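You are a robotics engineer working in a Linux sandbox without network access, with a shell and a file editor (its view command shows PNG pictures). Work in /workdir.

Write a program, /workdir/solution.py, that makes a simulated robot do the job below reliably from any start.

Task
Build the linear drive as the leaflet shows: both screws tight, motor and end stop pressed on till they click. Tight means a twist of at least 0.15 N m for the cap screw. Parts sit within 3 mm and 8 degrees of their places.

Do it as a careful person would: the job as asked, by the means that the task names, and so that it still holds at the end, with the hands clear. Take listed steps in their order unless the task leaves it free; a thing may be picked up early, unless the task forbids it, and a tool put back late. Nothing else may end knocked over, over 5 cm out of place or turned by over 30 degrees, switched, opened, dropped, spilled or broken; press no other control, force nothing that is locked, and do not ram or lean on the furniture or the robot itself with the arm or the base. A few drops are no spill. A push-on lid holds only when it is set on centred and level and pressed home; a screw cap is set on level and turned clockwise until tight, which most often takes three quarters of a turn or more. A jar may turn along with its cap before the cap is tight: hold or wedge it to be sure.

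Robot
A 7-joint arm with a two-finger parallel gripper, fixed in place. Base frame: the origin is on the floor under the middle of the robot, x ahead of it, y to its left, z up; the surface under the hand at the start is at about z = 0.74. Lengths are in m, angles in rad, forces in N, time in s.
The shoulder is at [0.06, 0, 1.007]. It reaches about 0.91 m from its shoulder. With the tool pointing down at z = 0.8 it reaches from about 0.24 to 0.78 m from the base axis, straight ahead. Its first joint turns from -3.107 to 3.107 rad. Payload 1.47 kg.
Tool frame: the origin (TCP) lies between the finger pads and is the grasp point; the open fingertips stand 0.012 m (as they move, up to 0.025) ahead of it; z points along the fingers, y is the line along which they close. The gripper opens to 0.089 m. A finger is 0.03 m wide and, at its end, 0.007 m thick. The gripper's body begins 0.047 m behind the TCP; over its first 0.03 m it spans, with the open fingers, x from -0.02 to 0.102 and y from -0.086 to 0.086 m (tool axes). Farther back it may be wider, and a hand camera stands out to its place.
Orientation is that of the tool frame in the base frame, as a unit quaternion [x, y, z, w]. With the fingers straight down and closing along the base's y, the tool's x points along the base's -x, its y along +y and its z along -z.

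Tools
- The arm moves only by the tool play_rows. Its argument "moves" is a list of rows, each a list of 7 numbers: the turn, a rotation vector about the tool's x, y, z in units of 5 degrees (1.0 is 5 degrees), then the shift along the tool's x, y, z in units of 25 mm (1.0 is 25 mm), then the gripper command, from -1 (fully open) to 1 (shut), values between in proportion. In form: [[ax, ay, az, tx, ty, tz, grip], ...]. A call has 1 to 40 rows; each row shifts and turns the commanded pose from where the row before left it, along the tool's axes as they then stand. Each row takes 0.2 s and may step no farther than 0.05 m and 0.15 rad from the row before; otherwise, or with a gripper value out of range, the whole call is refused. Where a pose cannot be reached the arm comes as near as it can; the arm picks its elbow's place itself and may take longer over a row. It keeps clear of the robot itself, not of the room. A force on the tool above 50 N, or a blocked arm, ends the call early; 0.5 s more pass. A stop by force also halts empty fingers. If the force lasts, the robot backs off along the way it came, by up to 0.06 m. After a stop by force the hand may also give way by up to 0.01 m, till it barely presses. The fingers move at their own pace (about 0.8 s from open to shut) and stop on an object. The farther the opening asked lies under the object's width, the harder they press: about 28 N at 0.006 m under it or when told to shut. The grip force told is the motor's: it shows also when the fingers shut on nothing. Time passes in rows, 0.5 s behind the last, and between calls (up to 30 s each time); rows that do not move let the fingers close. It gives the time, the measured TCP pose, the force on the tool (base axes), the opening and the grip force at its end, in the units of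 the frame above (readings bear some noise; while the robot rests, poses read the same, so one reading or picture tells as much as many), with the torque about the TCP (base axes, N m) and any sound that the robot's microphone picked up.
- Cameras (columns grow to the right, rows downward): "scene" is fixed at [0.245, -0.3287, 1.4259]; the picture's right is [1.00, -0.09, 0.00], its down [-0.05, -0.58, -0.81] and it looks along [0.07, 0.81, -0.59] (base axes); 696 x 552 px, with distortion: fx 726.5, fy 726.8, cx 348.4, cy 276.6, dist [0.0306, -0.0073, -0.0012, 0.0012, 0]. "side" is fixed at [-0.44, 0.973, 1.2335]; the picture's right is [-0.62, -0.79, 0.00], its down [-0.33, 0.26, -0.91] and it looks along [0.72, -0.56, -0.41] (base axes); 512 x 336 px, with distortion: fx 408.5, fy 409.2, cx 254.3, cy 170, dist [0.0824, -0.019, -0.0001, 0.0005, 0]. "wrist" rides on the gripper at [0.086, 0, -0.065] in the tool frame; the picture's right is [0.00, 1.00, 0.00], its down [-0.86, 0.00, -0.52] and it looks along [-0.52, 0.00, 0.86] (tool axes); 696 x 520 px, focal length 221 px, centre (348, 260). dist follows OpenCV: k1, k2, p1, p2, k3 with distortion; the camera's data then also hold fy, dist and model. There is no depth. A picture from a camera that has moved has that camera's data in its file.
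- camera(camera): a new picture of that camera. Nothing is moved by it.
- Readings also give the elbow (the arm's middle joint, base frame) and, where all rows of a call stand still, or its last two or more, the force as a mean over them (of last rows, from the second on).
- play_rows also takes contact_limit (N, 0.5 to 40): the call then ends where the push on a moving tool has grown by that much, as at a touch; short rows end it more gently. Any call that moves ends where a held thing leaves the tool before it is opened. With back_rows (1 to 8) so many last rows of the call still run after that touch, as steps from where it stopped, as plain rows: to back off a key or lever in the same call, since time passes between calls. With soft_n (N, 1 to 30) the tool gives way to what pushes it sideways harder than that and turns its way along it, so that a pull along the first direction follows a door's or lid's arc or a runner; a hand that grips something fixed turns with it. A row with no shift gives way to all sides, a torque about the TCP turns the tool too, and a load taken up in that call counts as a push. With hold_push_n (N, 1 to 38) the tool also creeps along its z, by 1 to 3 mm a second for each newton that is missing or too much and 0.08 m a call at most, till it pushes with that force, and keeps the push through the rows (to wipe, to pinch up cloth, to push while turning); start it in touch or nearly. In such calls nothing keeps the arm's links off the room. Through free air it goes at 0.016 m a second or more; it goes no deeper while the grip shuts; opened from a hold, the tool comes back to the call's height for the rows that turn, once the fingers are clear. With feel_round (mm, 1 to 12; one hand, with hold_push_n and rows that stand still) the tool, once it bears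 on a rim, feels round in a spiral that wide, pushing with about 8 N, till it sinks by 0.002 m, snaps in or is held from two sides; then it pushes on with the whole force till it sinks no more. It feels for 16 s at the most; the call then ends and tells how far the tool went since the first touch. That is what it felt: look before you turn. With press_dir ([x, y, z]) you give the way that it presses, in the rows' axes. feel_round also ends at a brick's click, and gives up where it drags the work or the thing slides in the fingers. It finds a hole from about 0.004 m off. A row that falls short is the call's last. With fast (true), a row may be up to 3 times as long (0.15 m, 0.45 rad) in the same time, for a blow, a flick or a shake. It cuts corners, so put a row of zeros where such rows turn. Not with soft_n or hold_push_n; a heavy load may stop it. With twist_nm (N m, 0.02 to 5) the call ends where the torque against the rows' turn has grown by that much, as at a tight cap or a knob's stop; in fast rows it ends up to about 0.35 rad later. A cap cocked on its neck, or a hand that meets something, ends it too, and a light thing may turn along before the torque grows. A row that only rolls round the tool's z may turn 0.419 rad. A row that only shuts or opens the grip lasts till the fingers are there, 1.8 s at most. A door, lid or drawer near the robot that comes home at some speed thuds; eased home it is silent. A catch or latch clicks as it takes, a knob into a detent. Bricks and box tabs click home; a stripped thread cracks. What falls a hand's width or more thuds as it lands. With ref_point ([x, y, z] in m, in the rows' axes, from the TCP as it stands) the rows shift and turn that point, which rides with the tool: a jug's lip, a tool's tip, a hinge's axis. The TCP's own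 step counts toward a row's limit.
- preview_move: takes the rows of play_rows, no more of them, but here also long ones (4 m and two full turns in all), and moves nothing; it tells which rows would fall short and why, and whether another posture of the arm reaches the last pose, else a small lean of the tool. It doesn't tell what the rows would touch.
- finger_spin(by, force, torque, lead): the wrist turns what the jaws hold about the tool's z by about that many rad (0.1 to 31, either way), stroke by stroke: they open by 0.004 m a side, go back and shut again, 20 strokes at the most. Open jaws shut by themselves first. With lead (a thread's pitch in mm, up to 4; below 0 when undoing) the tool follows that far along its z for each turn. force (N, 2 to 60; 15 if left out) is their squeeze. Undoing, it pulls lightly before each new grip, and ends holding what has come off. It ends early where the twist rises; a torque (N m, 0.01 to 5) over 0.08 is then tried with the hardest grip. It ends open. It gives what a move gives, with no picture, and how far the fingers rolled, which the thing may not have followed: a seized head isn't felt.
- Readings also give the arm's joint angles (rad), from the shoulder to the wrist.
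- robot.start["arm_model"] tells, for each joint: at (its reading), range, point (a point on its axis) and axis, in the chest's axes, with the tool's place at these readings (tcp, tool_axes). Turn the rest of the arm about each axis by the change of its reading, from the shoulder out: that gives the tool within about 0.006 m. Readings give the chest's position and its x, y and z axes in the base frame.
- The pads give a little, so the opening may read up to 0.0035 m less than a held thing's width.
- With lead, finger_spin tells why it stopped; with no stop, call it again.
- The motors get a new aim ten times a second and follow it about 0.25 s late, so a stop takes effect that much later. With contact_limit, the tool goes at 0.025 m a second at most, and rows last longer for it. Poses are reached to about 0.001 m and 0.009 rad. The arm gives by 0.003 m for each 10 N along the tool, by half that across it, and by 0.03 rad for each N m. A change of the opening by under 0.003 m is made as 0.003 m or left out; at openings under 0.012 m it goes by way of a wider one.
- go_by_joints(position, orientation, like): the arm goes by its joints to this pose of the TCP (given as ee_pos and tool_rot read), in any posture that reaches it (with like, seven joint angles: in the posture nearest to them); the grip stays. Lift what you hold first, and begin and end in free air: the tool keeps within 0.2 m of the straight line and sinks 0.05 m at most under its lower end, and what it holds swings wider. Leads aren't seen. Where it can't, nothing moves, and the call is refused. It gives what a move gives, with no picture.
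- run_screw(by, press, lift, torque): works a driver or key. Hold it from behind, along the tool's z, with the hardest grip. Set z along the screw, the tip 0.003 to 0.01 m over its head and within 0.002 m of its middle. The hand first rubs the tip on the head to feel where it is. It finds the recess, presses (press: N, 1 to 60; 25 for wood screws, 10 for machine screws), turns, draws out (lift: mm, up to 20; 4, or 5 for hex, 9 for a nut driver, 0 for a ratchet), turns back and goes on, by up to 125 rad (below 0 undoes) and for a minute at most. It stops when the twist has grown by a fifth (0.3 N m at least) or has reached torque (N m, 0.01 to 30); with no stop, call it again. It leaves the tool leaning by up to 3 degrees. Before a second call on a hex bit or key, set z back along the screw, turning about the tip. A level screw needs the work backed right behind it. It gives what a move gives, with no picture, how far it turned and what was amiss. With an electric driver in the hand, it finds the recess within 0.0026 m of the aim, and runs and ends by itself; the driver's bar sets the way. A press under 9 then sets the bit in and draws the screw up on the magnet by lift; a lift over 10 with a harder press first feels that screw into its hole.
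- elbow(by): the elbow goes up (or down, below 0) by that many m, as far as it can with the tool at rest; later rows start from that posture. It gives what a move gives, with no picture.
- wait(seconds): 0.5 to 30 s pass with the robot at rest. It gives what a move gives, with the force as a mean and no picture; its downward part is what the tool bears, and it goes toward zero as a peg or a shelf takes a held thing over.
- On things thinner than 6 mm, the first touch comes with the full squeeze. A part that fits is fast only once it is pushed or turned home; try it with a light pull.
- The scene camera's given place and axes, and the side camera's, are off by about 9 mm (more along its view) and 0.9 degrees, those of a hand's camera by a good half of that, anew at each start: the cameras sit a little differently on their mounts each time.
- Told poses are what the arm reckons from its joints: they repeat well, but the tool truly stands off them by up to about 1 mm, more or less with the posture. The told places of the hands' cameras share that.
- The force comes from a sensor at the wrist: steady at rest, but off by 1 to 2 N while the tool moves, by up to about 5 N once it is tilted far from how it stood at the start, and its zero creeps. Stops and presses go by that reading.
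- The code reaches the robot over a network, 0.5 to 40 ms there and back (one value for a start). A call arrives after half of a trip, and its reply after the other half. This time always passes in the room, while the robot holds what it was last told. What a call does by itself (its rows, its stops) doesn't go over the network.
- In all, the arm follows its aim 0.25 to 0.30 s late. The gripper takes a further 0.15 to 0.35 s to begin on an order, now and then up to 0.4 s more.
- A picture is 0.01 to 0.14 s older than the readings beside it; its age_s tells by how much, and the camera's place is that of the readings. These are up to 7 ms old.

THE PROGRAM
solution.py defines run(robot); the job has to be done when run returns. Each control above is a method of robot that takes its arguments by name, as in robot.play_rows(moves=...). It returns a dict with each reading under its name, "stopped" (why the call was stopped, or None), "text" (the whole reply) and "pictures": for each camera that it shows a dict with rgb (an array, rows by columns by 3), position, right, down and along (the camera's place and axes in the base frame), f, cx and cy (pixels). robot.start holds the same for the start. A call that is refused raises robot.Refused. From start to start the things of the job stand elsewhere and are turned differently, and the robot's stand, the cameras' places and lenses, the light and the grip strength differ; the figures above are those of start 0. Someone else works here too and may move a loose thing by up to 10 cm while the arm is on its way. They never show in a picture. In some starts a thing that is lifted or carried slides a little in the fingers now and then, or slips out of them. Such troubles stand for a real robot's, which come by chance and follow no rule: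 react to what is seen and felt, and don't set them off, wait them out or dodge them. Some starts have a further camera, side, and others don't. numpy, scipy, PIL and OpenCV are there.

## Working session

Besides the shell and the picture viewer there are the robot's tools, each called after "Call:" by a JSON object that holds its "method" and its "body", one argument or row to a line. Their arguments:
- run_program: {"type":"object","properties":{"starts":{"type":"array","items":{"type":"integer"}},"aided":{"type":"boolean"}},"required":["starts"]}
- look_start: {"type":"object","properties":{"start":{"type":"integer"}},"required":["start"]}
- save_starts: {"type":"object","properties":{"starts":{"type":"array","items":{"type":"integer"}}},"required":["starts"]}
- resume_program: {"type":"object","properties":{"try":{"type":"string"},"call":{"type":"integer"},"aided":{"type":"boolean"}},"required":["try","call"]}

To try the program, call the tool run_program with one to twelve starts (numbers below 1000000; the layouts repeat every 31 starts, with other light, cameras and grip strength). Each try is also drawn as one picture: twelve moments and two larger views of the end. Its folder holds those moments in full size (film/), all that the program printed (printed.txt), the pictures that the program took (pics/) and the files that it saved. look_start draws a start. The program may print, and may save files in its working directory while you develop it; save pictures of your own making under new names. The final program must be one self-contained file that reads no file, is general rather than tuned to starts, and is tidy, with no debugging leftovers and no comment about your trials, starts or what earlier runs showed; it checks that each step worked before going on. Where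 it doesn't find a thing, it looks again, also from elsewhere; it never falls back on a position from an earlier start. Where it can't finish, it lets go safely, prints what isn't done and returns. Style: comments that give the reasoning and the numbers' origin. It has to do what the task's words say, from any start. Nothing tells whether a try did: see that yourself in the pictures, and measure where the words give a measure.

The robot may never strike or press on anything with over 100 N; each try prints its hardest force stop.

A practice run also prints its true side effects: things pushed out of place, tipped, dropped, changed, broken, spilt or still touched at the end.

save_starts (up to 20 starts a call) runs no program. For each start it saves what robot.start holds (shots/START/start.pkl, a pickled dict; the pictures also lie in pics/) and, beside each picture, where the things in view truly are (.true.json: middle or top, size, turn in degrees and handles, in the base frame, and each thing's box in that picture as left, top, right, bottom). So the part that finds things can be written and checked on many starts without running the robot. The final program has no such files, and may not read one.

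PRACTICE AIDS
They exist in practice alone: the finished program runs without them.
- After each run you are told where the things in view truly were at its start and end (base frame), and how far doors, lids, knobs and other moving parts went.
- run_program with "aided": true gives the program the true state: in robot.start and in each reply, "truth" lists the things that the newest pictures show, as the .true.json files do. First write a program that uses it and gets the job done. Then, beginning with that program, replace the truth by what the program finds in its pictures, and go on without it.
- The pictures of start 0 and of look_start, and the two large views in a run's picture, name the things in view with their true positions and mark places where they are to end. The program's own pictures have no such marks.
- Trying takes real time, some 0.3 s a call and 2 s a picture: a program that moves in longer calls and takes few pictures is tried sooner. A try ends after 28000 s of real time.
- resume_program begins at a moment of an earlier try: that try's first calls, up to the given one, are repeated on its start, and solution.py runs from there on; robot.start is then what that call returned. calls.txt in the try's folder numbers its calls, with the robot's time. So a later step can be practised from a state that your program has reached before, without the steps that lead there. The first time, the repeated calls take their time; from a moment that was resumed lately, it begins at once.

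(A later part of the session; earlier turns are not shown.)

```bash
cd /workdir; cat src/c_shapes.py
```

```text
# ---------------------------------------------------------------- shapes, in mm, measured on the parts

class Solid:
    """A prism between two heights; flat is the signed distance to its outline. With no paint it is a hole."""

    def __init__(self, flat, low, high, paint, x=0, y=0, z=0, turn=(0, 0, 0)):
        self.flat, self.low, self.high, self.paint = flat, low, high, paint
        self.frame = pose((x, y, z), turn)
        rays, reach = heading(np.linspace(0, 2 * np.pi, 1441))[:, :2], np.zeros(1441)
        for step in 256 * 0.5 ** np.arange(17):
            reach += step * (flat(*(rays.T * (reach + step))) < 0)
        self.outline = rays * reach[:, None]
        self.arc = np.r_[0, np.cumsum(norm(np.diff(self.outline, axis=0), axis=1))]

    def distance(self, points):
        x, y, z = ((points - self.frame[:3, 3]) @ self.frame[:3, :3]).T
        side, end = self.flat(x, y), np.maximum(self.low - z, z - self.high)
        return np.hypot(np.maximum(side, 0), np.maximum(end, 0)) + np.minimum(np.maximum(side, end), 0)

    def hull(self):
        corners = self.outline[np.argmax(self.outline @ heading(np.arange(16) * np.pi / 8)[:, :2].T, 0)]
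        return apply(self.frame, np.c_[np.tile(corners, (2, 1)), np.repeat([self.low, self.high], 16)])

    def ring(self, height, gap):
        """Points round the outline at one height, about gap apart, and the outline's direction there."""
        count = max(int(self.arc[-1] / gap), 12)
        along = (np.arange(count) + 0.5) / count * self.arc[-1]
        ahead, behind = (apply(self.frame, np.c_[np.interp(s, self.arc, self.outline[:, 0]),
                                                 np.interp(s, self.arc, self.outline[:, 1]), np.full(count, height)])
                         for s in (along + 0.05, along - 0.05))
        return (ahead + behind) / 2, unit(ahead - behind)


def rod(radius, *rest, **place):
    return Solid(lambda x, y: np.hypot(x, y) - radius, *rest, **place)


def slab(half_x, half_y, *rest, corner=0.0, **place):
    def flat(x, y):
        x, y = abs(x) - half_x + corner, abs(y) - half_y + corner
        return np.hypot(np.maximum(x, 0), np.maximum(y, 0)) + np.minimum(np.maximum(x, y), 0) - corner
    return Solid(flat, *rest, **place)


def hexagon(half_width, *rest):
    return Solid(lambda x, y: np.hypot(x, y) * np.cos(wrap(np.arctan2(y, x), np.pi / 3)) - half_width, *rest)


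def toothed(teeth, *rest):
    """A gear of module 2.5 with a tooth on its x axis: the tips stand a module above the pitch circle."""
    def flat(x, y):
        off = abs(wrap(np.arctan2(y, x) * teeth)) / np.pi
        return np.hypot(x, y) - 1.25 * teeth - np.clip((0.4 - off) * 10, -3.1, 2.3)
    return Solid(flat, *rest)


class Shape:
    """Solids added and cut in their order. It looks the same when turned by period about its z (0: by any angle)."""

    def __init__(self, *solids, period=0.0):
        self.solids, self.period = solids, period
        self.hulls = [solid.hull() * MM for solid in solids if solid.paint]
        self.low, self.high = np.vstack(self.hulls).min(0), np.vstack(self.hulls).max(0)
        self.middle, self.size = (self.low + self.high) / 2, (self.high - self.low).max()
        self.gap = np.sqrt(self.size / MM) / 3                  # some hundred edge points, whatever the size

    def distance(self, points):
        total = np.full(len(points), np.inf)
        for solid in self.solids:
            here = solid.distance(points / MM) * MM
            total = np.minimum(total, here) if solid.paint else np.maximum(total, -here)
        return total

    def paint(self, points):
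        """The paint at each point; none outside."""
        names = np.full(len(points), "", object)
        for solid in self.solids:
            names[solid.distance(points / MM) < 0] = solid.paint or ""
        return names

    def rims(self):
        """Points on the edges and the edges' directions: of four spots round such a point, one lies in the part,
        or two of different paint."""
        found = []
        for solid in self.solids:
            for height in (solid.low, solid.high):
                points, along = solid.ring(height, self.gap)
                axis = solid.frame[:3, 2]
                spots = np.sort([self.paint((points + i * axis + j * np.cross(along, axis)) * MM)
                                 for i in (-0.2, 0.2) for j in (-0.2, 0.2)], 0)
                keep = (spots[1] == "") & (spots[2] != spots[3])
                found.append((points[keep] * MM, along[keep]))
        return tuple(map(np.vstack, zip(*found)))

    def edges(self, eye):
        """The rims, and the lines where a wall turns away from an eye at this place."""
        found = [self.rims]
        for solid in self.solids:
            if solid.paint and solid.high - solid.low > 3 * self.gap:
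                foot, along = solid.ring(solid.low, 0.3)
                axis = solid.frame[:3, 2]
                facing = (np.cross(along, axis) * (eye / MM - foot)).sum(1) > 0
                rise = np.arange(self.gap, solid.high - solid.low - self.gap / 2, self.gap)
                points = (foot[facing != np.roll(facing, 1), None] + rise[:, None] * axis).reshape(-1, 3) * MM
                points = points[abs(self.distance(points)) < 0.05 * MM]
                found.append((points, np.tile(axis, (len(points), 1))))
        return tuple(map(np.vstack, zip(*found)))

    @functools.cache
    def skin(self, gap, out=0.0):
        """Points about gap apart on the surface, or that far out from it."""
        spans = [np.arange(a - out - gap / 3, b + out + gap, gap) for a, b in zip(self.low, self.high)]
        points = np.stack(np.meshgrid(*spans), -1).reshape(-1, 3)
        points = points[abs(self.distance(points) - out) < 0.6 * gap]
        for _ in range(3):
            here = self.distance(points)
            slope = np.stack([self.distance(points + 1e-5 * axis) - here for axis in np.eye(3)], 1)
            points = points - unit(slope) * (here - out)[:, None]
        return points[abs(self.distance(points) - out) < 0.1 * MM]


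def bearing(radius, height, seal_out, seal_in, bore, seal):
    return Shape(rod(radius, 0, height, "steel"), rod(seal_out, 0, height, seal), rod(seal_in, 0, height, "steel"),
                 rod(bore, 0, height, None))


ALONG_X, ALONG_Y = (0, np.pi / 2, 0), (np.pi / 2, 0, 0)
SPINDLE_AXIS, PINION_AXIS = -20.0, 32.5             # on the housing's x; the gears' pitch radii add up to 52.5
SCREW_HOLES, DOWELS = [(57.3, 36.9), (-57.3, -36.9)], [(-57.3, 36.9), (57.3, -36.9)]
NEST = slab(97.5, 61.5, 0, 5, "dark"), slab(77.6, 58, 5, 17.5, "dark"), slab(69, 49, 5, 17.5, None)
HOUSING = (slab(68, 48, 5, 46.5, "light", corner=8), rod(41.1, 16, 46.5, None, SPINDLE_AXIS),
           rod(28.05, 16, 46.5, None, 32.7), *[rod(4.1, 25, 46.5, None, *at) for at in SCREW_HOLES],
           rod(18, 11, 16, None, SPINDLE_AXIS), rod(9, 16, 22, "light", PINION_AXIS),
           rod(4, 22, 32, "steel", PINION_AXIS), *[rod(3, 46.5, 54.8, "steel", *at) for at in DOWELS])
SHAPES = {
    "nest": Shape(*NEST, period=np.pi),
    "housing": Shape(*HOUSING, period=2 * np.pi),
    "housing in its nest": Shape(*NEST, *HOUSING, period=2 * np.pi),
    "leaflet": Shape(slab(210, 1, 0, 306, "light", turn=(-np.pi / 6, 0, 0)), period=2 * np.pi),
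    "robot": Shape(rod(85, 0, 350, "light")),
    "spindle stand": Shape(slab(62.8, 27.8, 0, 5, "dark", 35), rod(17, 5, 47, "dark"), rod(16.5, 5, 23, "dark", 70),
                           rod(11, 5, 47, None), rod(5, 5, 23, None, 70), period=2 * np.pi),
    "key stand": Shape(slab(55.8, 46.8, 0, 4, "blue", 0, -24.8), slab(17.4, 17.4, 4, 43.7, "blue", corner=4),
                       slab(53, 18, 4, 20, "blue", 0, -51, corner=4), rod(5, 4, 43.7, None),
                       *[rod(4.5, 4, 20, None, x, -51) for x in (-17.5, 17.5)], period=2 * np.pi),
    "black bearing": bearing(17.5, 11, 14.65, 10.4, 7.5, "dark"),
    "orange bearing": bearing(21, 12, 18, 13.2, 10, "orange"),
    "gear": Shape(toothed(28, 0, 12, "light"), rod(16.9, 12, 23, "light"), period=np.pi / 14),
    "gear hub": Shape(rod(16.9, 0, 23, "light"), hexagon(8.8, 0, 23, None), period=np.pi / 3),
    "pinion": Shape(toothed(14, 0, 12, "brass"), rod(9.8, 12, 24, "brass"), rod(4.1, 0, 24, None), period=np.pi / 7),
    "spindle": Shape(rod(8, 0, 166.5, "steel"), rod(10, 33, 61, "steel"), rod(6, 166.5, 178.7, "steel"),
                     rod(4.7, 178.7, 180, "steel")),
    "cover": Shape(slab(68, 48, 0, 5, "blue", corner=8), rod(25.7, 5, 15.3, "blue", SPINDLE_AXIS),
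                   rod(22.3, 5, 11.4, "blue", PINION_AXIS), rod(21.3, 9, 15.3, None, SPINDLE_AXIS),
                   rod(13, 0, 9, None, SPINDLE_AXIS), rod(19.2, 5, 11.4, None, PINION_AXIS),
                   rod(4.8, 0, 5, None, PINION_AXIS), *[rod(4.2, 0, 5, None, *at) for at in SCREW_HOLES],
                   *[rod(3.1, 0, 5, None, *at) for at in DOWELS], period=2 * np.pi),
    "screw": Shape(rod(4, 0, 13, "dark"), rod(6.5, 13, 21, "dark"), rod(3.3, 17, 21, None)),
    "key": Shape(slab(9.2, 9, -36.3, 36.3, "orange", z=98, turn=ALONG_X, corner=5), rod(3.4, 0, 90, "dark"),
                 period=np.pi),
    "ring": Shape(rod(23, 0, 10, "red"), rod(10.5, 0, 10, None)),
    "half nut": Shape(rod(14.9, 0, 24, "brass"), rod(13.3, 24, 26, "brass"), rod(8.8, 0, 26, None),
                      slab(8, 16, 0, 26, None, -8), period=2 * np.pi),
    "carriage": Shape(rod(20, 0, 33.3, "green"), rod(15.4, 0, 26, None), rod(8.8, 26, 33.3, None),
                      *[rod(4, *span, "steel", z=17, turn=ALONG_Y) for span in ((-27.5, -20), (20, 27.5))],
                      period=np.pi),
    "motor": Shape(rod(18.6, 15.5, 71, "dark"), rod(16.6, 71, 73, "dark"), rod(4, 0, 15.5, "steel"),
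                   rod(6, 73, 76, "steel")),
    "end stop": Shape(rod(13, 0, 18, "yellow"), rod(6, 0, 13, None)),
}


@functools.cache
def hand_shape(opening):
    """The hand in the tool's frame at an opening in whole mm: body, camera, and each finger with its links."""
    half, tip = opening / 2, fingertip(opening * MM) / MM
    link = np.array([half + 12, tip - 42]), np.array([np.interp(opening, [0, 40, 89], [43, 58, 74]), -60])
    solids = [slab(24.5, 51, -90, -47, "light", 3.5, corner=12), slab(37.5, 51, -160, -85, "light", corner=30),
              slab(12, 16, -125, -88, "dark", -45),
              slab(12, 13, -24, 0, "dark", 85.5, 0, -77.7, turn=(0, -0.55, 0)),
              slab(8, 10, -56, 0, "dark", 80, 0, -95, turn=(0, 0.94, 0))]
    for side in (-1, 1):
        (y, z), (dy, dz) = link[0], link[1] - link[0]
        solids += [slab(15.5, 3.5, tip - 9, tip, "dark", 0, side * (half + 3.5)),
                   slab(15.5, 6.5, tip - 42, tip - 9, "dark", 0, side * (half + 6.5)),
                   slab(9, 11, -4, np.hypot(dy, dz) + 8, "dark", 0, side * y, z,
                        turn=(-side * np.arctan2(dy, dz), 0, 0))]
    return Shape(*solids)


class Thing:
    def __init__(self, name, where, shape=None):
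        self.name, self.pose, self.shape = name, where, shape or SHAPES[name]
        self.fixed = False                          # a fixture, or a part that is built in

    @property
    def middle(self):
        return apply(self.pose, self.shape.middle)


def distance(things, points, limit):
    """From each point to the nearest of the things, up to a limit; below 0 inside one."""
    total = np.full(len(points), limit)
    for thing in things:
        local = apply(inv(thing.pose), points)
        near = ((local > thing.shape.low - limit) & (local < thing.shape.high + limit)).all(1)
        if near.any():
            total[near] = np.minimum(total[near], thing.shape.distance(local[near]))
    return total
```

```bash
cd /workdir; cat src/d_vision.py
```

```text
# ---------------------------------------------------------------- pictures

# Colours as logarithms against the green bench, which takes out the light's colour and the exposure:
# red over green, blue over green, brightness.
COLOURS = {"bench": (0, 0, 0), "shade": (0.02, 0.02, -0.35), "light": (0.17, 0.11, 0.2), "dark": (0.17, 0.13, -0.85),
           "grey": (0.17, 0.13, -0.3), "blue": (-0.45, 0.63, -0.55), "pale blue": (-0.15, 0.45, -0.45),
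           "green": (-0.5, -0.22, -0.3),
           "red": (0.96, 0.07, -0.67), "orange": (0.7, -0.22, -0.2), "yellow": (0.36, -0.85, 0.12),
           "brass": (0.42, -0.48, -0.3)}
# What each paint may look like: bare metal mirrors its surroundings, and paint in the shade is darker.
LOOKS = {"steel": ("light", "grey", "dark"), "light": ("light", "grey"), "dark": ("dark",),
         "brass": ("brass", "yellow"), "orange": ("orange", "red"), "blue": ("blue", "pale blue")}


def camera_pose(picture):
    return pose(picture["position"], turn_of(np.c_[picture["right"], picture["down"], picture["along"]]))


class Shot:
    """A picture with the pose of its camera (x right, y down, z along), which is carrier times mount."""

    def __init__(self, picture, carrier, mount, hand=()):
        self.carrier, self.mount, self.hand = carrier, mount, list(hand)
        self.focal, self.centre = picture["f"], np.array([picture["cx"], picture["cy"]])
        self.image = cv2.GaussianBlur(picture["rgb"].astype(np.float32), (0, 0), 0.6)
        self.bounds = np.array(self.image.shape[1::-1]) - 1

    @property
    def camera(self):
        return self.carrier @ self.mount

    def project(self, points, camera=None):
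        local = apply(inv(self.camera if camera is None else camera), points)
        return local[..., :2] / np.maximum(local[..., 2:], 5 * MM) * self.focal + self.centre

    def mask(self, things):
        """The pixels that these things cover."""
        covered = np.zeros(self.image.shape[:2], np.uint8)
        for thing in things:
            for hull in thing.shape.hulls:
                points = apply(thing.pose, hull)
                points = points[apply(inv(self.camera), points)[:, 2] > 8 * MM]
                if len(points):
                    cv2.fillConvexPoly(covered, cv2.convexHull(np.int32(self.project(points).round())), 1)
        return covered > 0

    def labels(self):
        """For each pixel the number of the nearest of the COLOURS; one more on the hand and the picture's border."""
        red, green, blue = np.log(self.image + 8).transpose(2, 0, 1)
        colour = np.stack([red - green, blue - green, green], -1)
        greenness = -colour[..., 0] - colour[..., 1]
        bench = colour[(greenness > 0.2) & (greenness < 0.6)]
        colour = (colour - np.median(bench if len(bench) else colour.reshape(-1, 3), 0)) * [1, 1, 0.25]
        known = np.array(list(COLOURS.values())) * [1, 1, 0.25]
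        labels = np.argmax(colour @ known.T - (known ** 2).sum(1) / 2, -1).astype(np.uint8)
        labels[cv2.dilate(np.uint8(self.mask(self.hand)), np.ones((9, 9))) > 0] = len(COLOURS)
        labels[[0, -1]] = labels[:, [0, -1]] = len(COLOURS)
        return labels

    def label_at(self, points):
        x, y = np.moveaxis(np.int32(np.clip(self.project(points) + 0.5, 0, self.bounds)), -1, 0)
        return self.labels[y, x]

    def sees(self, points, things):
        """Which of the points lie in the picture with nothing before them."""
        pixels = self.project(points)
        seen = ((pixels > 6) & (pixels < self.bounds - 6)).all(1)
        steps = 0.003 * 1.12 ** np.arange(50)                    # shares of the way to the camera, fine at first
        sight = points[seen, None] + steps[:, None] * (self.camera[:3, 3] - points[seen, None])
        sight = sight.reshape(-1, 3)
        hidden = (distance(things, sight, MM) < -0.02 * MM) | (distance(self.hand, sight, 2 * MM) < MM)
        seen[seen] = ~hidden.reshape(-1, len(steps)).any(1)
        return seen

    def slopes(self, pixels, normals, offsets):
        """How sharply the colour changes across each edge point, at these offsets along its normal."""
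        spots = pixels[:, None] + offsets[:, None] * normals[:, None]
        change = 0
        for along in (-0.8, 0.0, 0.8):
            for across in (-0.6, 0.6):
                where = np.float32(spots + (across * normals + along * normals[:, ::-1] * [1, -1])[:, None])
                change = change + np.sign(across) * cv2.remap(self.image, where, None, cv2.INTER_CUBIC)
        return norm(change, axis=2) / 3


class Edges:
    """The edge points of a thing that one shot shows, and where in the picture they are found."""

    def __init__(self, shot, thing, others):
        self.shot = shot
        points, along = thing.shape.edges(apply(inv(thing.pose), shot.camera[:3, 3]))
        seen = shot.sees(apply(thing.pose, points), [thing, *others])
        self.points, self.along = points[seen], along[seen]

    def lay(self, where):
        pixels = self.shot.project(apply(where, self.points))
        along = self.shot.project(apply(where, self.points + 0.1 * MM * self.along)) - pixels
        return pixels, unit(along)[:, ::-1] * [1, -1]

    def measure(self, where, reach):
        """Look for the sharpest change within reach pixels across each point; near ones are preferred."""
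        pixels, self.normals = self.lay(where)
        offsets = np.arange(-reach, reach + 0.01, 0.25)
        slopes = self.shot.slopes(pixels, self.normals, offsets)
        tops = (slopes[:, 1:-1] >= slopes[:, :-2]) & (slopes[:, 1:-1] >= slopes[:, 2:])
        best = np.argmax(tops * slopes[:, 1:-1] * np.exp(-(offsets[1:-1] / reach) ** 2), 1)
        rows = np.arange(len(best))
        before, top, after = (slopes[rows, best + k] for k in range(3))
        self.offsets = offsets[best + 1] + 0.125 * (before - after) / np.minimum(before - 2 * top + after, -1e-3)
        self.weights = tops[rows, best] * np.clip((top - 5) / 15, 0, 1)      # grain alone gives slopes up to 5
        self.found = pixels + np.clip(self.offsets, -reach, reach)[:, None] * self.normals

    def misses(self, where, mount=None):
        camera = None if mount is None else self.shot.carrier @ mount
        return ((self.shot.project(apply(where, self.points), camera) - self.found) * self.normals).sum(1) * self.weights

    def scores(self, places):
        """For a stack of poses, how much edge of the right direction lies under the points."""
        pixels = np.float32(self.shot.project(apply(places, self.points)))
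        normals = np.float32(self.lay(places[len(places) // 2])[1])
        ahead, behind = (cv2.remap(self.shot.image, pixels + k * normals, None, cv2.INTER_LINEAR) for k in (1, -1))
        return np.tanh(norm(ahead - behind, axis=2) / 40).sum(1)


def grid(*spans):
    return np.stack(np.meshgrid(*spans, indexing="ij"), -1).reshape(-1, len(spans))


def fit(thing, shots, others=(), slide=0.0, turn=0.0, free=(1, 1, 0, 0, 0, 1), pivot=None):
    """Move a thing till its edges lie on the pictures' edges. Tells the share of them that do, and their number.

    free names the shifts and turns to adjust, in the frame pivot (else the base's axes at the thing's middle).
    First the thing is tried on a grid: up to slide along that frame's x and y, and up to turn about its z.
    """
    pivot = pose(thing.middle) if pivot is None else pivot
    free = np.array(free, bool)

    def moved(by):
        return pivot @ pose(by[..., :3], by[..., 3:]) @ inv(pivot) @ start

    def edges():
        return [e for e in (Edges(shot, thing, others) for shot in shots) if len(e.points) > 5]

    start = thing.pose
    seen = edges()
    if seen and slide:
        pixel = min(norm(e.shot.camera[:3, 3] - thing.middle) / e.shot.focal for e in seen)
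        shifts = np.linspace(-slide, slide, 2 * int(np.ceil(slide / pixel / 1.2)) + 1)
        tries = []
        for angle in np.linspace(-turn, turn, 2 * int(np.ceil(turn * thing.shape.size / pixel / 3)) + 1):
            places = moved(grid(shifts, shifts, [0], [0], [0], [angle]))
            score = sum(e.scores(places) for e in seen)
            tries.append((score.max(), places[score.argmax()]))
        thing.pose = start = max(tries, key=lambda pair: pair[0])[1]
        seen = edges()
    if not seen:
        return 0.0, 0

    def misses(values):
        by[free] = values * np.repeat([MM, 2 * MM / thing.shape.size], 3)[free]
        where = moved(by)
        return np.concatenate([e.misses(where) for e in seen] + [values / 10])

    by, values = np.zeros(6), np.zeros(free.sum())
    for reach in (2.5, 2, 1.5, 1.5):
        for e in seen:
            e.measure(thing.pose, reach)
        values = least_squares(misses, values, loss="cauchy", f_scale=reach / 4, max_nfev=8).x
        misses(values)
        thing.pose = moved(by)
    on_edge = np.concatenate([e.weights * (abs(e.offsets) < 0.8) for e in seen])
    return on_edge.mean(), len(on_edge)


def calibrate(housing, shots, others, slide):
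    """Find the camera's true mount: the one with which all shots show the housing in the same place."""
    seen = []
    for shot in shots:
        alone = Thing("housing", housing.pose)
        share, count = fit(alone, [shot], others, slide, slide * 3, free=(1, 1, 1, 0, 0, 1))
        if share > 0.45 and count > 120:
            seen.append(Edges(shot, alone, others))
            seen[-1].measure(alone.pose, 1.5)
    if len(seen) < 4:
        raise Trouble("too few pictures show the housing")
    start, mount = housing.pose, shots[0].mount

    def moved(x):
        return start @ pose([*x[:2] * MM, 0], UP * x[2] * MM), mount @ pose(x[3:6] * MM, x[6:] * MM)

    def misses(x):
        where, mounted = moved(x)
        return np.concatenate([e.misses(where, mounted) for e in seen] + [x / 10])

    values = np.zeros(9)
    for scale in (3, 0.5, 0.4, 0.4):
        values = least_squares(misses, values, loss="cauchy", f_scale=scale).x
        housing.pose, found = moved(values)
        for shot in shots:
            shot.mount = found
        for e in seen:
            e.measure(housing.pose, 1.5)
    return found


# ---------------------------------------------------------------- finding things

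SURE = 1.15                         # a score of find that chance matches don't reach


def looks_like(paint):
    return np.isin(list(COLOURS), LOOKS.get(paint, (paint,)))


@functools.cache
def swatches(shape, up):
    """Spots on a shape and beside it, and for each spot what every colour there speaks for or against the shape."""
    gap = np.clip(shape.size / 12, 2 * MM, 0.012)
    plumb = np.linspace(-1, 1, 41)[:, None] * shape.size * np.array(up)

    def clear(points, offsets):
        return shape.distance((points[:, None] + offsets).reshape(-1, 3)).reshape(len(points), -1).min(1)

    def some(points, count):
        return points[np.random.default_rng(0).permutation(len(points))[:count]]

    on, beside = shape.skin(gap, -0.5 * MM), shape.skin(gap, gap)
    above = clear(on, plumb[21:])                               # walls mirror the bench, so tops count for more
    on = np.vstack([some(on[above > 0], 24), some(on[abs(above + 0.5 * MM) < 0.1 * MM], 12)])
    beside = some(beside[clear(beside, plumb) > gap / 2], 30)
    paints = np.array([looks_like(paint) for paint in shape.paint(on)])
    votes = np.vstack([(paints - 0.5) / len(on), np.tile(0.5 - paints.any(0), (len(beside), 1)) / len(beside)])
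    return np.vstack([on, beside]), np.c_[votes, np.zeros(len(votes))]


def colour_scores(shape, stance, places, shots):
    """How well the colours fit a shape at each place, up to 1: its paint on it, and none of its paints round it."""
    points, votes = swatches(shape, tuple(stance[2, :3].round(1)))
    points = points @ stance[:3, :3].T
    total, weight = 0, 0.1
    for shot in shots:
        labels = shot.label_at(places[:, None] + points)
        share = (labels < len(COLOURS)).mean(1) ** 4 * 0.3 / norm(places - shot.camera[:3, 3], axis=1)
        total, weight = total + votes[np.arange(len(points)), labels].sum(1) * share, weight + share
    return total / weight


def period_of(thing):
    return thing.shape.period if abs(thing.pose[2, 2]) > 0.9 else 2 * np.pi


def stances(name, tilts=(0,)):
    """The ways a thing may rest on the bench, tipped by one of these angles, with its middle over the origin."""
    found = []
    for tilt in tilts:
        thing = Thing(name, pose(turn=(0, tilt * DEG, 0)))
        lowest = apply(thing.pose, np.vstack(thing.shape.hulls))[:, 2].min()
        rested = shifted(thing.pose, -np.r_[thing.middle[:2], lowest])
        found += [upright((0, 0, 0), yaw) @ rested for yaw in np.arange(0, period_of(thing) + 1e-6, 20 * DEG)]
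    return found


def overlaps(thing, others):
    points = apply(thing.pose, thing.shape.skin(thing.shape.size / 8, -0.5 * MM))
    return (distance(others, points, MM) < 0).mean() > 0.15 or any(
        other.name == thing.name and norm(other.middle - thing.middle) < 0.01 for other in others)


def guesses(name, shots, others, centre, radius, ways):
    """The likeliest poses of a thing within radius of centre, by colour alone; the best first."""
    shape = SHAPES[name]
    span = np.arange(-radius, radius, np.clip(shape.size / 10, 2.5 * MM, 0.012))
    places = grid(span, span, [0])
    places = places[norm(places, axis=1) < radius] + [*centre[:2], TABLE]
    # Worth a closer look are only places where most shots show the main paint, and something else beside it.
    votes, voters = 0, 0
    for shot in shots:
        size = int(1.5 * shape.size * shot.focal / (shot.camera[2, 3] - TABLE)) + 1
        share = cv2.blur(np.float32(np.append(looks_like(shape.solids[0].paint), 0)[shot.labels]), (size, size))
        x, y = np.int32(np.clip(shot.project(places + UP * shape.middle[2]), 0, shot.bounds)).T
        seen = shot.labels[y, x] < len(COLOURS)
        votes, voters = votes + (seen & (abs(share[y, x] - 0.5) < 0.485)), voters + seen
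    places = places[votes > 0.5 * voters]
    if shape.size < 0.06:                                       # a small thing may stand on a fixture
        fixtures, floor = [t for t in others if t.fixed and t.name != "leaflet"], places.copy()
        for height in np.arange(0.5, 64) * MM:
            places[distance(fixtures, floor + UP * height, MM) < 0, 2] = TABLE + height + 0.5 * MM
    found = []
    for stance in ways:
        for some in np.array_split(places + stance[:3, 3], len(places) // 3000 + 1):
            scores = colour_scores(shape, stance, some, shots)
            found += [(scores[i], shifted(stance, some[i] - stance[:3, 3])) for i in np.argsort(-scores)[:200]]
    chosen = []
    for score, where in sorted(found, key=lambda pair: -pair[0])[:1500]:
        thing = Thing(name, where)
        points = apply(where, shape.hulls[0])
        if all(norm(points - apply(other.pose, shape.hulls[0]), axis=1).mean() > shape.size / 3
               for _, other in chosen) and not overlaps(thing, others):
            chosen.append((score, thing))
            if len(chosen) == 5:
                break
    return chosen


def settle(thing, shots, others, slide=4 * MM, spin=False):
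    """Fit a roughly placed thing to the three nearest shots that show it. With spin, every yaw is tried."""
    shape, period = thing.shape, period_of(thing)
    shots = [s for s in shots if (s.label_at(apply(thing.pose, shape.hulls[0])) < len(COLOURS)).mean() > 0.4]
    shots = sorted(shots, key=lambda shot: norm(shot.camera[:3, 3] - thing.middle))[:3]
    tries = []
    for yaw in np.arange(0, period, np.pi if shape.size > 0.1 else np.pi / 6) if spin and period else (0,):
        trial = Thing(thing.name, upright(thing.middle, yaw) @ pose(-thing.middle) @ thing.pose)
        share, count = fit(trial, shots, others, slide, min(period / 2, 15 * DEG), free=(1, 1, 0, 0, 0, period > 0))
        tries.append((share * count / (count + 10), trial.pose))
    share, thing.pose = max(tries, key=lambda pair: pair[0])
    return share


def find(name, shots, others, centre, radius, ways=None):
    """The best match among a thing's likeliest places, and its score up to 2: colours and edges count alike."""
    best = 0.0, None
    found = guesses(name, shots, others, centre, radius, ways or stances(name))
    for colour, thing in found:
        if colour > max(0.6 * found[0][0], 0.1):
            share = settle(thing, shots, others, max(4 * MM, thing.shape.size / 12), thing.shape.size > 0.1)
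            if colour + share > best[0] and not overlaps(thing, others):
                best = colour + share, thing
    if best[1] and best[1].shape.size < 0.1:
        settle(best[1], shots, others, 2 * MM, spin=True)
    return best
```

```bash
cd /workdir; cat src/e_bench.py
```

```text
# ---------------------------------------------------------------- ways to hold a part

YAWS = np.arange(0, 360, 15)
PAD = 15.5                          # half the width of a finger pad, mm
SLACK = 10 * MM                     # how much wider than a part the fingers stand while they come and go
# Tool poses in a part's frame that hold it across that width, and how much each is disliked.
Grips = collections.namedtuple("Grips", "width tools dislike")


def grips(width, height, leans, yaws=YAWS, x=0.0, ahead=None, bite=4.0, dislike=0.0):
    """Grips on an upright part (mm, degrees), for all these yaws and leans; the first lean is the best liked.

    The pads' lowest corner stands height over the part's foot, and ahead mm from the upright line through x; unless
    told, so far that this line enters the pads bite mm higher up.
    """
    yaw, lean = grid(yaws, leans).T * DEG
    side = np.where(lean > 0, -1, 1)
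    ahead = np.minimum(PAD, bite / np.tan(abs(lean) + 1e-6)) if ahead is None else ahead
    turned = tool_pose((0, 0, 0), yaw, lean)
    corner = turned[:, :3, 0] * PAD * side[:, None] + turned[:, :3, 2] * fingertip(width * MM) / MM
    tools = shifted(turned, ([x, 0, height] + (side * ahead)[:, None] * heading(yaw) - corner) * MM)
    return Grips(width * MM, tools, dislike + 0.6 * abs(lean - lean[0]))


class Pinch:
    """Where a part can be held, however it lies: across that width, on a line at x from height low to high (mm).

    The pads stay between the heights of window, which keeps them off wider parts of it.
    """

    def __init__(self, width, low, high, window=(-np.inf, np.inf), yaws=YAWS, x=0.0):
        self.width, self.window, self.yaws = width * MM, np.array(window) * MM, yaws
        self.line = np.linspace((x, 0, low), (x, 0, high), int(high - low) + 1) * MM

    def grips(self, now, goal, steepest=60 * DEG):
        """For each way to turn the hand that suits both poses of the part, the grip with the longest contact."""
        tip, half = fingertip(self.width), (self.width + SLACK) / 2 + 7 * MM
        corners = grid([-PAD * MM, PAD * MM], [-half, half], [tip - 0.03, tip])
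        spots = grid(np.arange(-24, 25) * MM, [0], tip + np.arange(-24, 9) * MM)     # of the line's middle
        tools, dislikes = [], []
        for turned in tool_pose((0, 0, 0), *grid(self.yaws, np.arange(-180, 180, 15)).T * DEG):
            tilts = np.pi - tilt_of(np.array([now, goal]) @ turned)
            if tilts[0] > 60 * DEG or tilts[1] > steepest or abs((now @ turned)[2, 1]) > 0.45:
                continue
            tries = shifted(turned, self.line.mean(0) - spots @ turned[:3, :3].T)
            line, pads = apply(inv(tries), self.line), apply(tries, corners)
            contact = ((abs(line[..., 0]) < (PAD - 2) * MM) & (abs(line[..., 2] - tip + 0.017) < 0.016)).sum(1)
            free = (pads[..., 2].min(1) > self.window[0]) & (pads[..., 2].max(1) < self.window[1])
            for where in (now, goal):
                free &= apply(where, pads)[..., 2].min(1) > TABLE + MM
            worth = np.where(free, contact - 100 * norm(spots - [0, 0, tip - 0.012], axis=1), -np.inf)
            best = np.argmax(worth)
            if free[best] and contact[best] >= 4:
                tools.append(tries[best])
                dislikes.append(0.3 * (tilts ** 2).sum() + abs((now @ turned)[2, 1]) + 4 / contact[best])
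        return Grips(self.width, np.reshape(tools, (-1, 4, 4)), np.array(dislikes))


# ---------------------------------------------------------------- getting about, looking and gripping

@functools.cache
def hand_points(opening):
    """Points on the hand, and the berth each needs: none at the fingertips, 5 mm from the knuckles on."""
    points = np.vstack([hand_shape(opening).skin(0.01), hand_shape(opening).rims[0]])
    return points, np.interp(points[:, 2], [-0.03, 0.01], [5 * MM, 0])


class Bench:
    """What stands where, and how the hand gets about among it."""

    def __init__(self, robot):
        self.robot, self.arm = robot, Arm(robot)
        self.told_mount = self.mount = inv(self.arm.pose) @ camera_pose(robot.start["pictures"]["wrist"])
        self.things = [Thing("robot", pose([*self.arm.pivots[0][:2], TABLE]))]
        self.things[0].fixed = True
        self.floor = 0.95                           # till the bench has been seen: over the spindle's top
        self.held = self.hold = self.hold_seen = None

    def others(self, *these):
        return [thing for thing in self.things if thing not in these]

    @staticmethod
    def expect(stopped):
        if stopped:
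            raise Trouble("the hand met something")

    # -- room for the hand

    def outline(self, opening=None):
        """Points on the hand and the berth each needs: empty at that opening, or as it is now, with what it holds."""
        points, berth = hand_points(round((opening or self.arm.width) / MM))
        if self.held and not opening:
            load = apply(self.hold, self.held.shape.skin(self.held.shape.size / 12))
            points, berth = np.vstack([points, load]), np.r_[berth, np.zeros(len(load))]
        return points, berth

    def clearance(self, tools, joints, opening=None, skip=()):
        """For a stack of tool poses, the room at the fingertips and the room round all else; below 0 it collides."""
        points, berth = self.outline(opening)
        things, points = self.others(*skip), apply(tools, points)
        room = distance(things, points.reshape(-1, 3), 0.025).reshape(len(tools), -1) - berth
        height = points[..., 2] - self.floor - berth
        room = np.minimum(room, np.where((berth > 0) | (opening is None), height, np.where(height > 0, 1, -1)))
        # The wrist and forearm, as balls of 6 cm radius from the flange to the elbow.
        pivots = self.arm.chain(joints)[1]
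        balls = np.concatenate([apply(tools, [[0, 0, -0.2], [0, 0, -0.24]]),
                                np.linspace(pivots[:, 5], pivots[:, 3], 6, axis=1)], 1)
        links = np.minimum(distance([t for t in things if t.name != "robot"], balls.reshape(-1, 3), 0.1),
                           balls[..., 2].ravel() - TABLE + 0.01).reshape(len(tools), -1).min(1) - 0.06
        return room[:, berth == 0].min(1), np.minimum(room[:, berth > 0].min(1), links)

    def rate(self, tools, opening, rise, skip=()):
        """What it costs to come down to each of these poses from rise above, and the joint angles there."""
        flat = tools.reshape(-1, 4, 4)
        _, first, back = np.unique(flat.round(4) + 0.0, axis=0, return_index=True, return_inverse=True)
        joints, cost = self.arm.solve(flat[first])
        heights = np.linspace(0, rise, int(rise / 0.03) + 2)
        for height in heights:
            alive = np.flatnonzero(np.isfinite(cost))
            for some in np.array_split(alive, len(alive) // 40 + 1) if len(alive) else ():
                raised = shifted(flat[first[some]], UP * height)
                angles, strain = self.arm.solve(raised, joints[some])
                room = np.array(self.clearance(raised, angles, opening, skip))
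                crowding = (np.clip(1 - room / 0.012, 0, 1) ** 2).sum(0)
                sight = apply(raised, np.linspace(self.mount[:3, 3], (0.025, 0, 0), 12)).reshape(-1, 3)
                blind = (distance(self.others(*skip), sight, 0.01) < 6 * MM).reshape(len(some), -1).any(1)
                cost[some] += np.where(room.min(0) > 0, (strain + crowding + blind) / len(heights), np.inf)
        back = back.reshape(tools.shape[:-2])
        return cost[back], joints[back]

    def lowest(self, tools):
        """How high the lowest point of the hand and its load is."""
        return apply(tools, self.outline()[0])[..., 2].min(-1)

    def routes(self, target):
        """Ways to a pose as chains of poses, the best first: up, across to a spot by the target, up, and over it.

        A load is kept low for as much of the way as can be, so that it comes to no harm if it slips.
        """
        arm, found = self.arm, []
        now, then = self.lowest(arm.pose), self.lowest(target)
        inward = -heading(arm.bearing(target[:3, 3]))
        asides = [np.zeros(3), 0.05 * inward, 0.12 * inward]
        if self.held:
            asides += [*0.08 * heading(YAWS[::2] * DEG), *0.14 * heading(YAWS[::2] * DEG)]
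        for level in self.floor + np.array([0.025, 0.045, 0.07, 0.095, 0.125, 0.16, 0.21, 0.26]):
            for drawn in (0, 0.08):
                up = shifted(arm.pose, UP * max(level - now, 0) - drawn * heading(arm.bearing(arm.pose[:3, 3])))
                over = shifted(target, UP * max(level - then, 0))
                for aside in asides:
                    via = shifted(target if aside.any() else over, aside + UP * (level - then) * aside.any())
                    chain = np.array([arm.pose, up, via, shifted(over, aside), over, target])
                    heights = chain[:, 2, 3] + np.repeat([now - arm.pose[2, 3], then - target[2, 3]], [2, 4])
                    risk = (heights[1:] + heights[:-1]) / 2 - TABLE + 0.03 if self.held else 1
                    found.append(((norm(np.diff(chain[:, :3, 3], axis=0), axis=1) * risk).sum() * (1 + 5 * drawn), chain))
        return [chain for _, chain in sorted(found, key=lambda pair: pair[0])]

    def hops(self, chain, joints):
        """Joint angles that take the hand across from the second pose of a chain to its third, and the room left."""
        arm = self.arm
        ends, cost = arm.solve(chain[1:], np.array([arm.joints] + [joints] * 4))
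        if not np.isfinite(cost[1:]).all() or norm(arm.chain(ends[:1])[0][0] - chain[1]) > 2 * MM:
            return None, -1
        # The joints give the hand's turn on the way; its place follows an arc round the shoulder.
        count = int(abs((ends[1] - ends[0]) * [2, 1, 1, 1, 1, 1, 0.7]).max() / 0.8) + 1
        seeds = np.linspace(ends[0], ends[1], count + 1)
        tools, places = arm.chain(seeds)[0], chain[1:3, :3, 3]
        bearing, reach, low = np.linspace(*np.c_[np.unwrap(arm.bearing(places)), norm(
            (places - arm.pivots[0])[:, :2], axis=1), self.lowest(chain[1:3])], count + 1).T
        tools[:, :2, 3] = (arm.pivots[0] + reach[:, None] * heading(bearing))[:, :2]
        stops, cost = arm.solve(shifted(tools, np.outer(low - self.lowest(tools), UP)), seeds)
        stops = np.where(np.isfinite(cost)[:, None] & (abs(stops - seeds).max(1, keepdims=True) < 0.7), stops, seeds)
        stops[[0, -1]] = ends[:2]
        swing = np.linspace(stops[:-1], stops[1:], 9, axis=1).reshape(-1, 7)
        room = np.min(self.clearance(arm.chain(swing)[0], swing))
        # The straight legs may be as tight as the places where the way begins and ends.
        for start, end, angles in ((chain[0], chain[1], ends[0]), (chain[5], chain[4], ends[4]),
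                                   (chain[4], chain[3], ends[3]), (chain[3], chain[2], ends[2])):
            if room > 4 * MM and norm(end - start) > MM:
                leg = shifted(start, np.linspace(0, (end - start)[:3, 3], 10))
                tight = np.min(self.clearance(leg, np.tile(angles, (10, 1))), 0)
                room = room if tight.min() > min(tight[0], 6 * MM) - 2 * MM else min(room, tight.min())
        return stops[1:], room

    def travel(self, target, joints):
        """Go to a pose and a posture like these joint angles, on the first route that leaves 12 mm of room."""
        arm, best = self.arm, (4 * MM, None, None)
        for chain in self.routes(target):
            stops, room = self.hops(chain, joints)
            best = max(best, (room, chain, stops), key=lambda route: route[0])
            if room > 0.012:
                break
        _, chain, stops = best
        if chain is None:
            raise Trouble("there is no free way for the hand")
        self.expect(arm.reach(chain[1]))
        for angles in stops:
            try:
                self.expect(arm.jump(angles))
            except self.robot.Refused as refusal:
                raise Trouble("the arm finds no way") from refusal
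        arm.play([np.zeros(6)])
        for stop in chain[3:]:
            self.expect(arm.reach(stop))

    # -- looking

    def shoot(self, picture=None):
        picture = picture or self.robot.camera(camera="wrist")["pictures"]["wrist"]
        # The camera's axes are told with one more digit than the tool's turn.
        tool = self.arm.pose = pose(self.arm.pose[:3, 3], turn_of(camera_pose(picture) @ inv(self.told_mount)))
        return Shot(picture, tool, self.mount, [Thing("hand", tool, hand_shape(round(self.arm.width / MM)))])

    def views(self, point, reach, count, leans=(5, 30, -15), seen=(), skip=()):
        """Shots of a point from reach away, from directions that differ; the point lies clear of the fingers."""
        yaw, lean = grid(YAWS, leans).T * DEG
        tools = tool_pose((0, 0, 0), yaw, lean)
        tools = shifted(tools, point - apply(tools, apply(self.mount, [[0, -0.2 * reach, reach]]))[:, 0])
        eyes = (tools @ self.mount)[:, :3, 3]
        sight = np.linspace(point, eyes, 24, axis=1)[:, 4:].reshape(-1, 3)
        cost, joints = self.rate(tools, self.arm.width + 0.02, 0.02)
        cost += 2 * (distance(self.others(*skip), sight, 0.01) < 5 * MM).reshape(len(tools), -1).any(1)
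        shots = []
        while len(shots) < count and np.isfinite(cost).any():
            alike = sum(np.exp(-(norm(eyes - s.camera[:3, 3], axis=1) / (0.7 * reach)) ** 2) for s in [*seen, *shots])
            best = np.argmin(cost + 0.08 * abs(joints - self.arm.joints).max(1) + 1.5 * alike)
            cost[best] = np.inf
            with contextlib.suppress(Trouble):
                self.travel(tools[best], joints[best])
                shots.append(self.shoot())
        return shots
```

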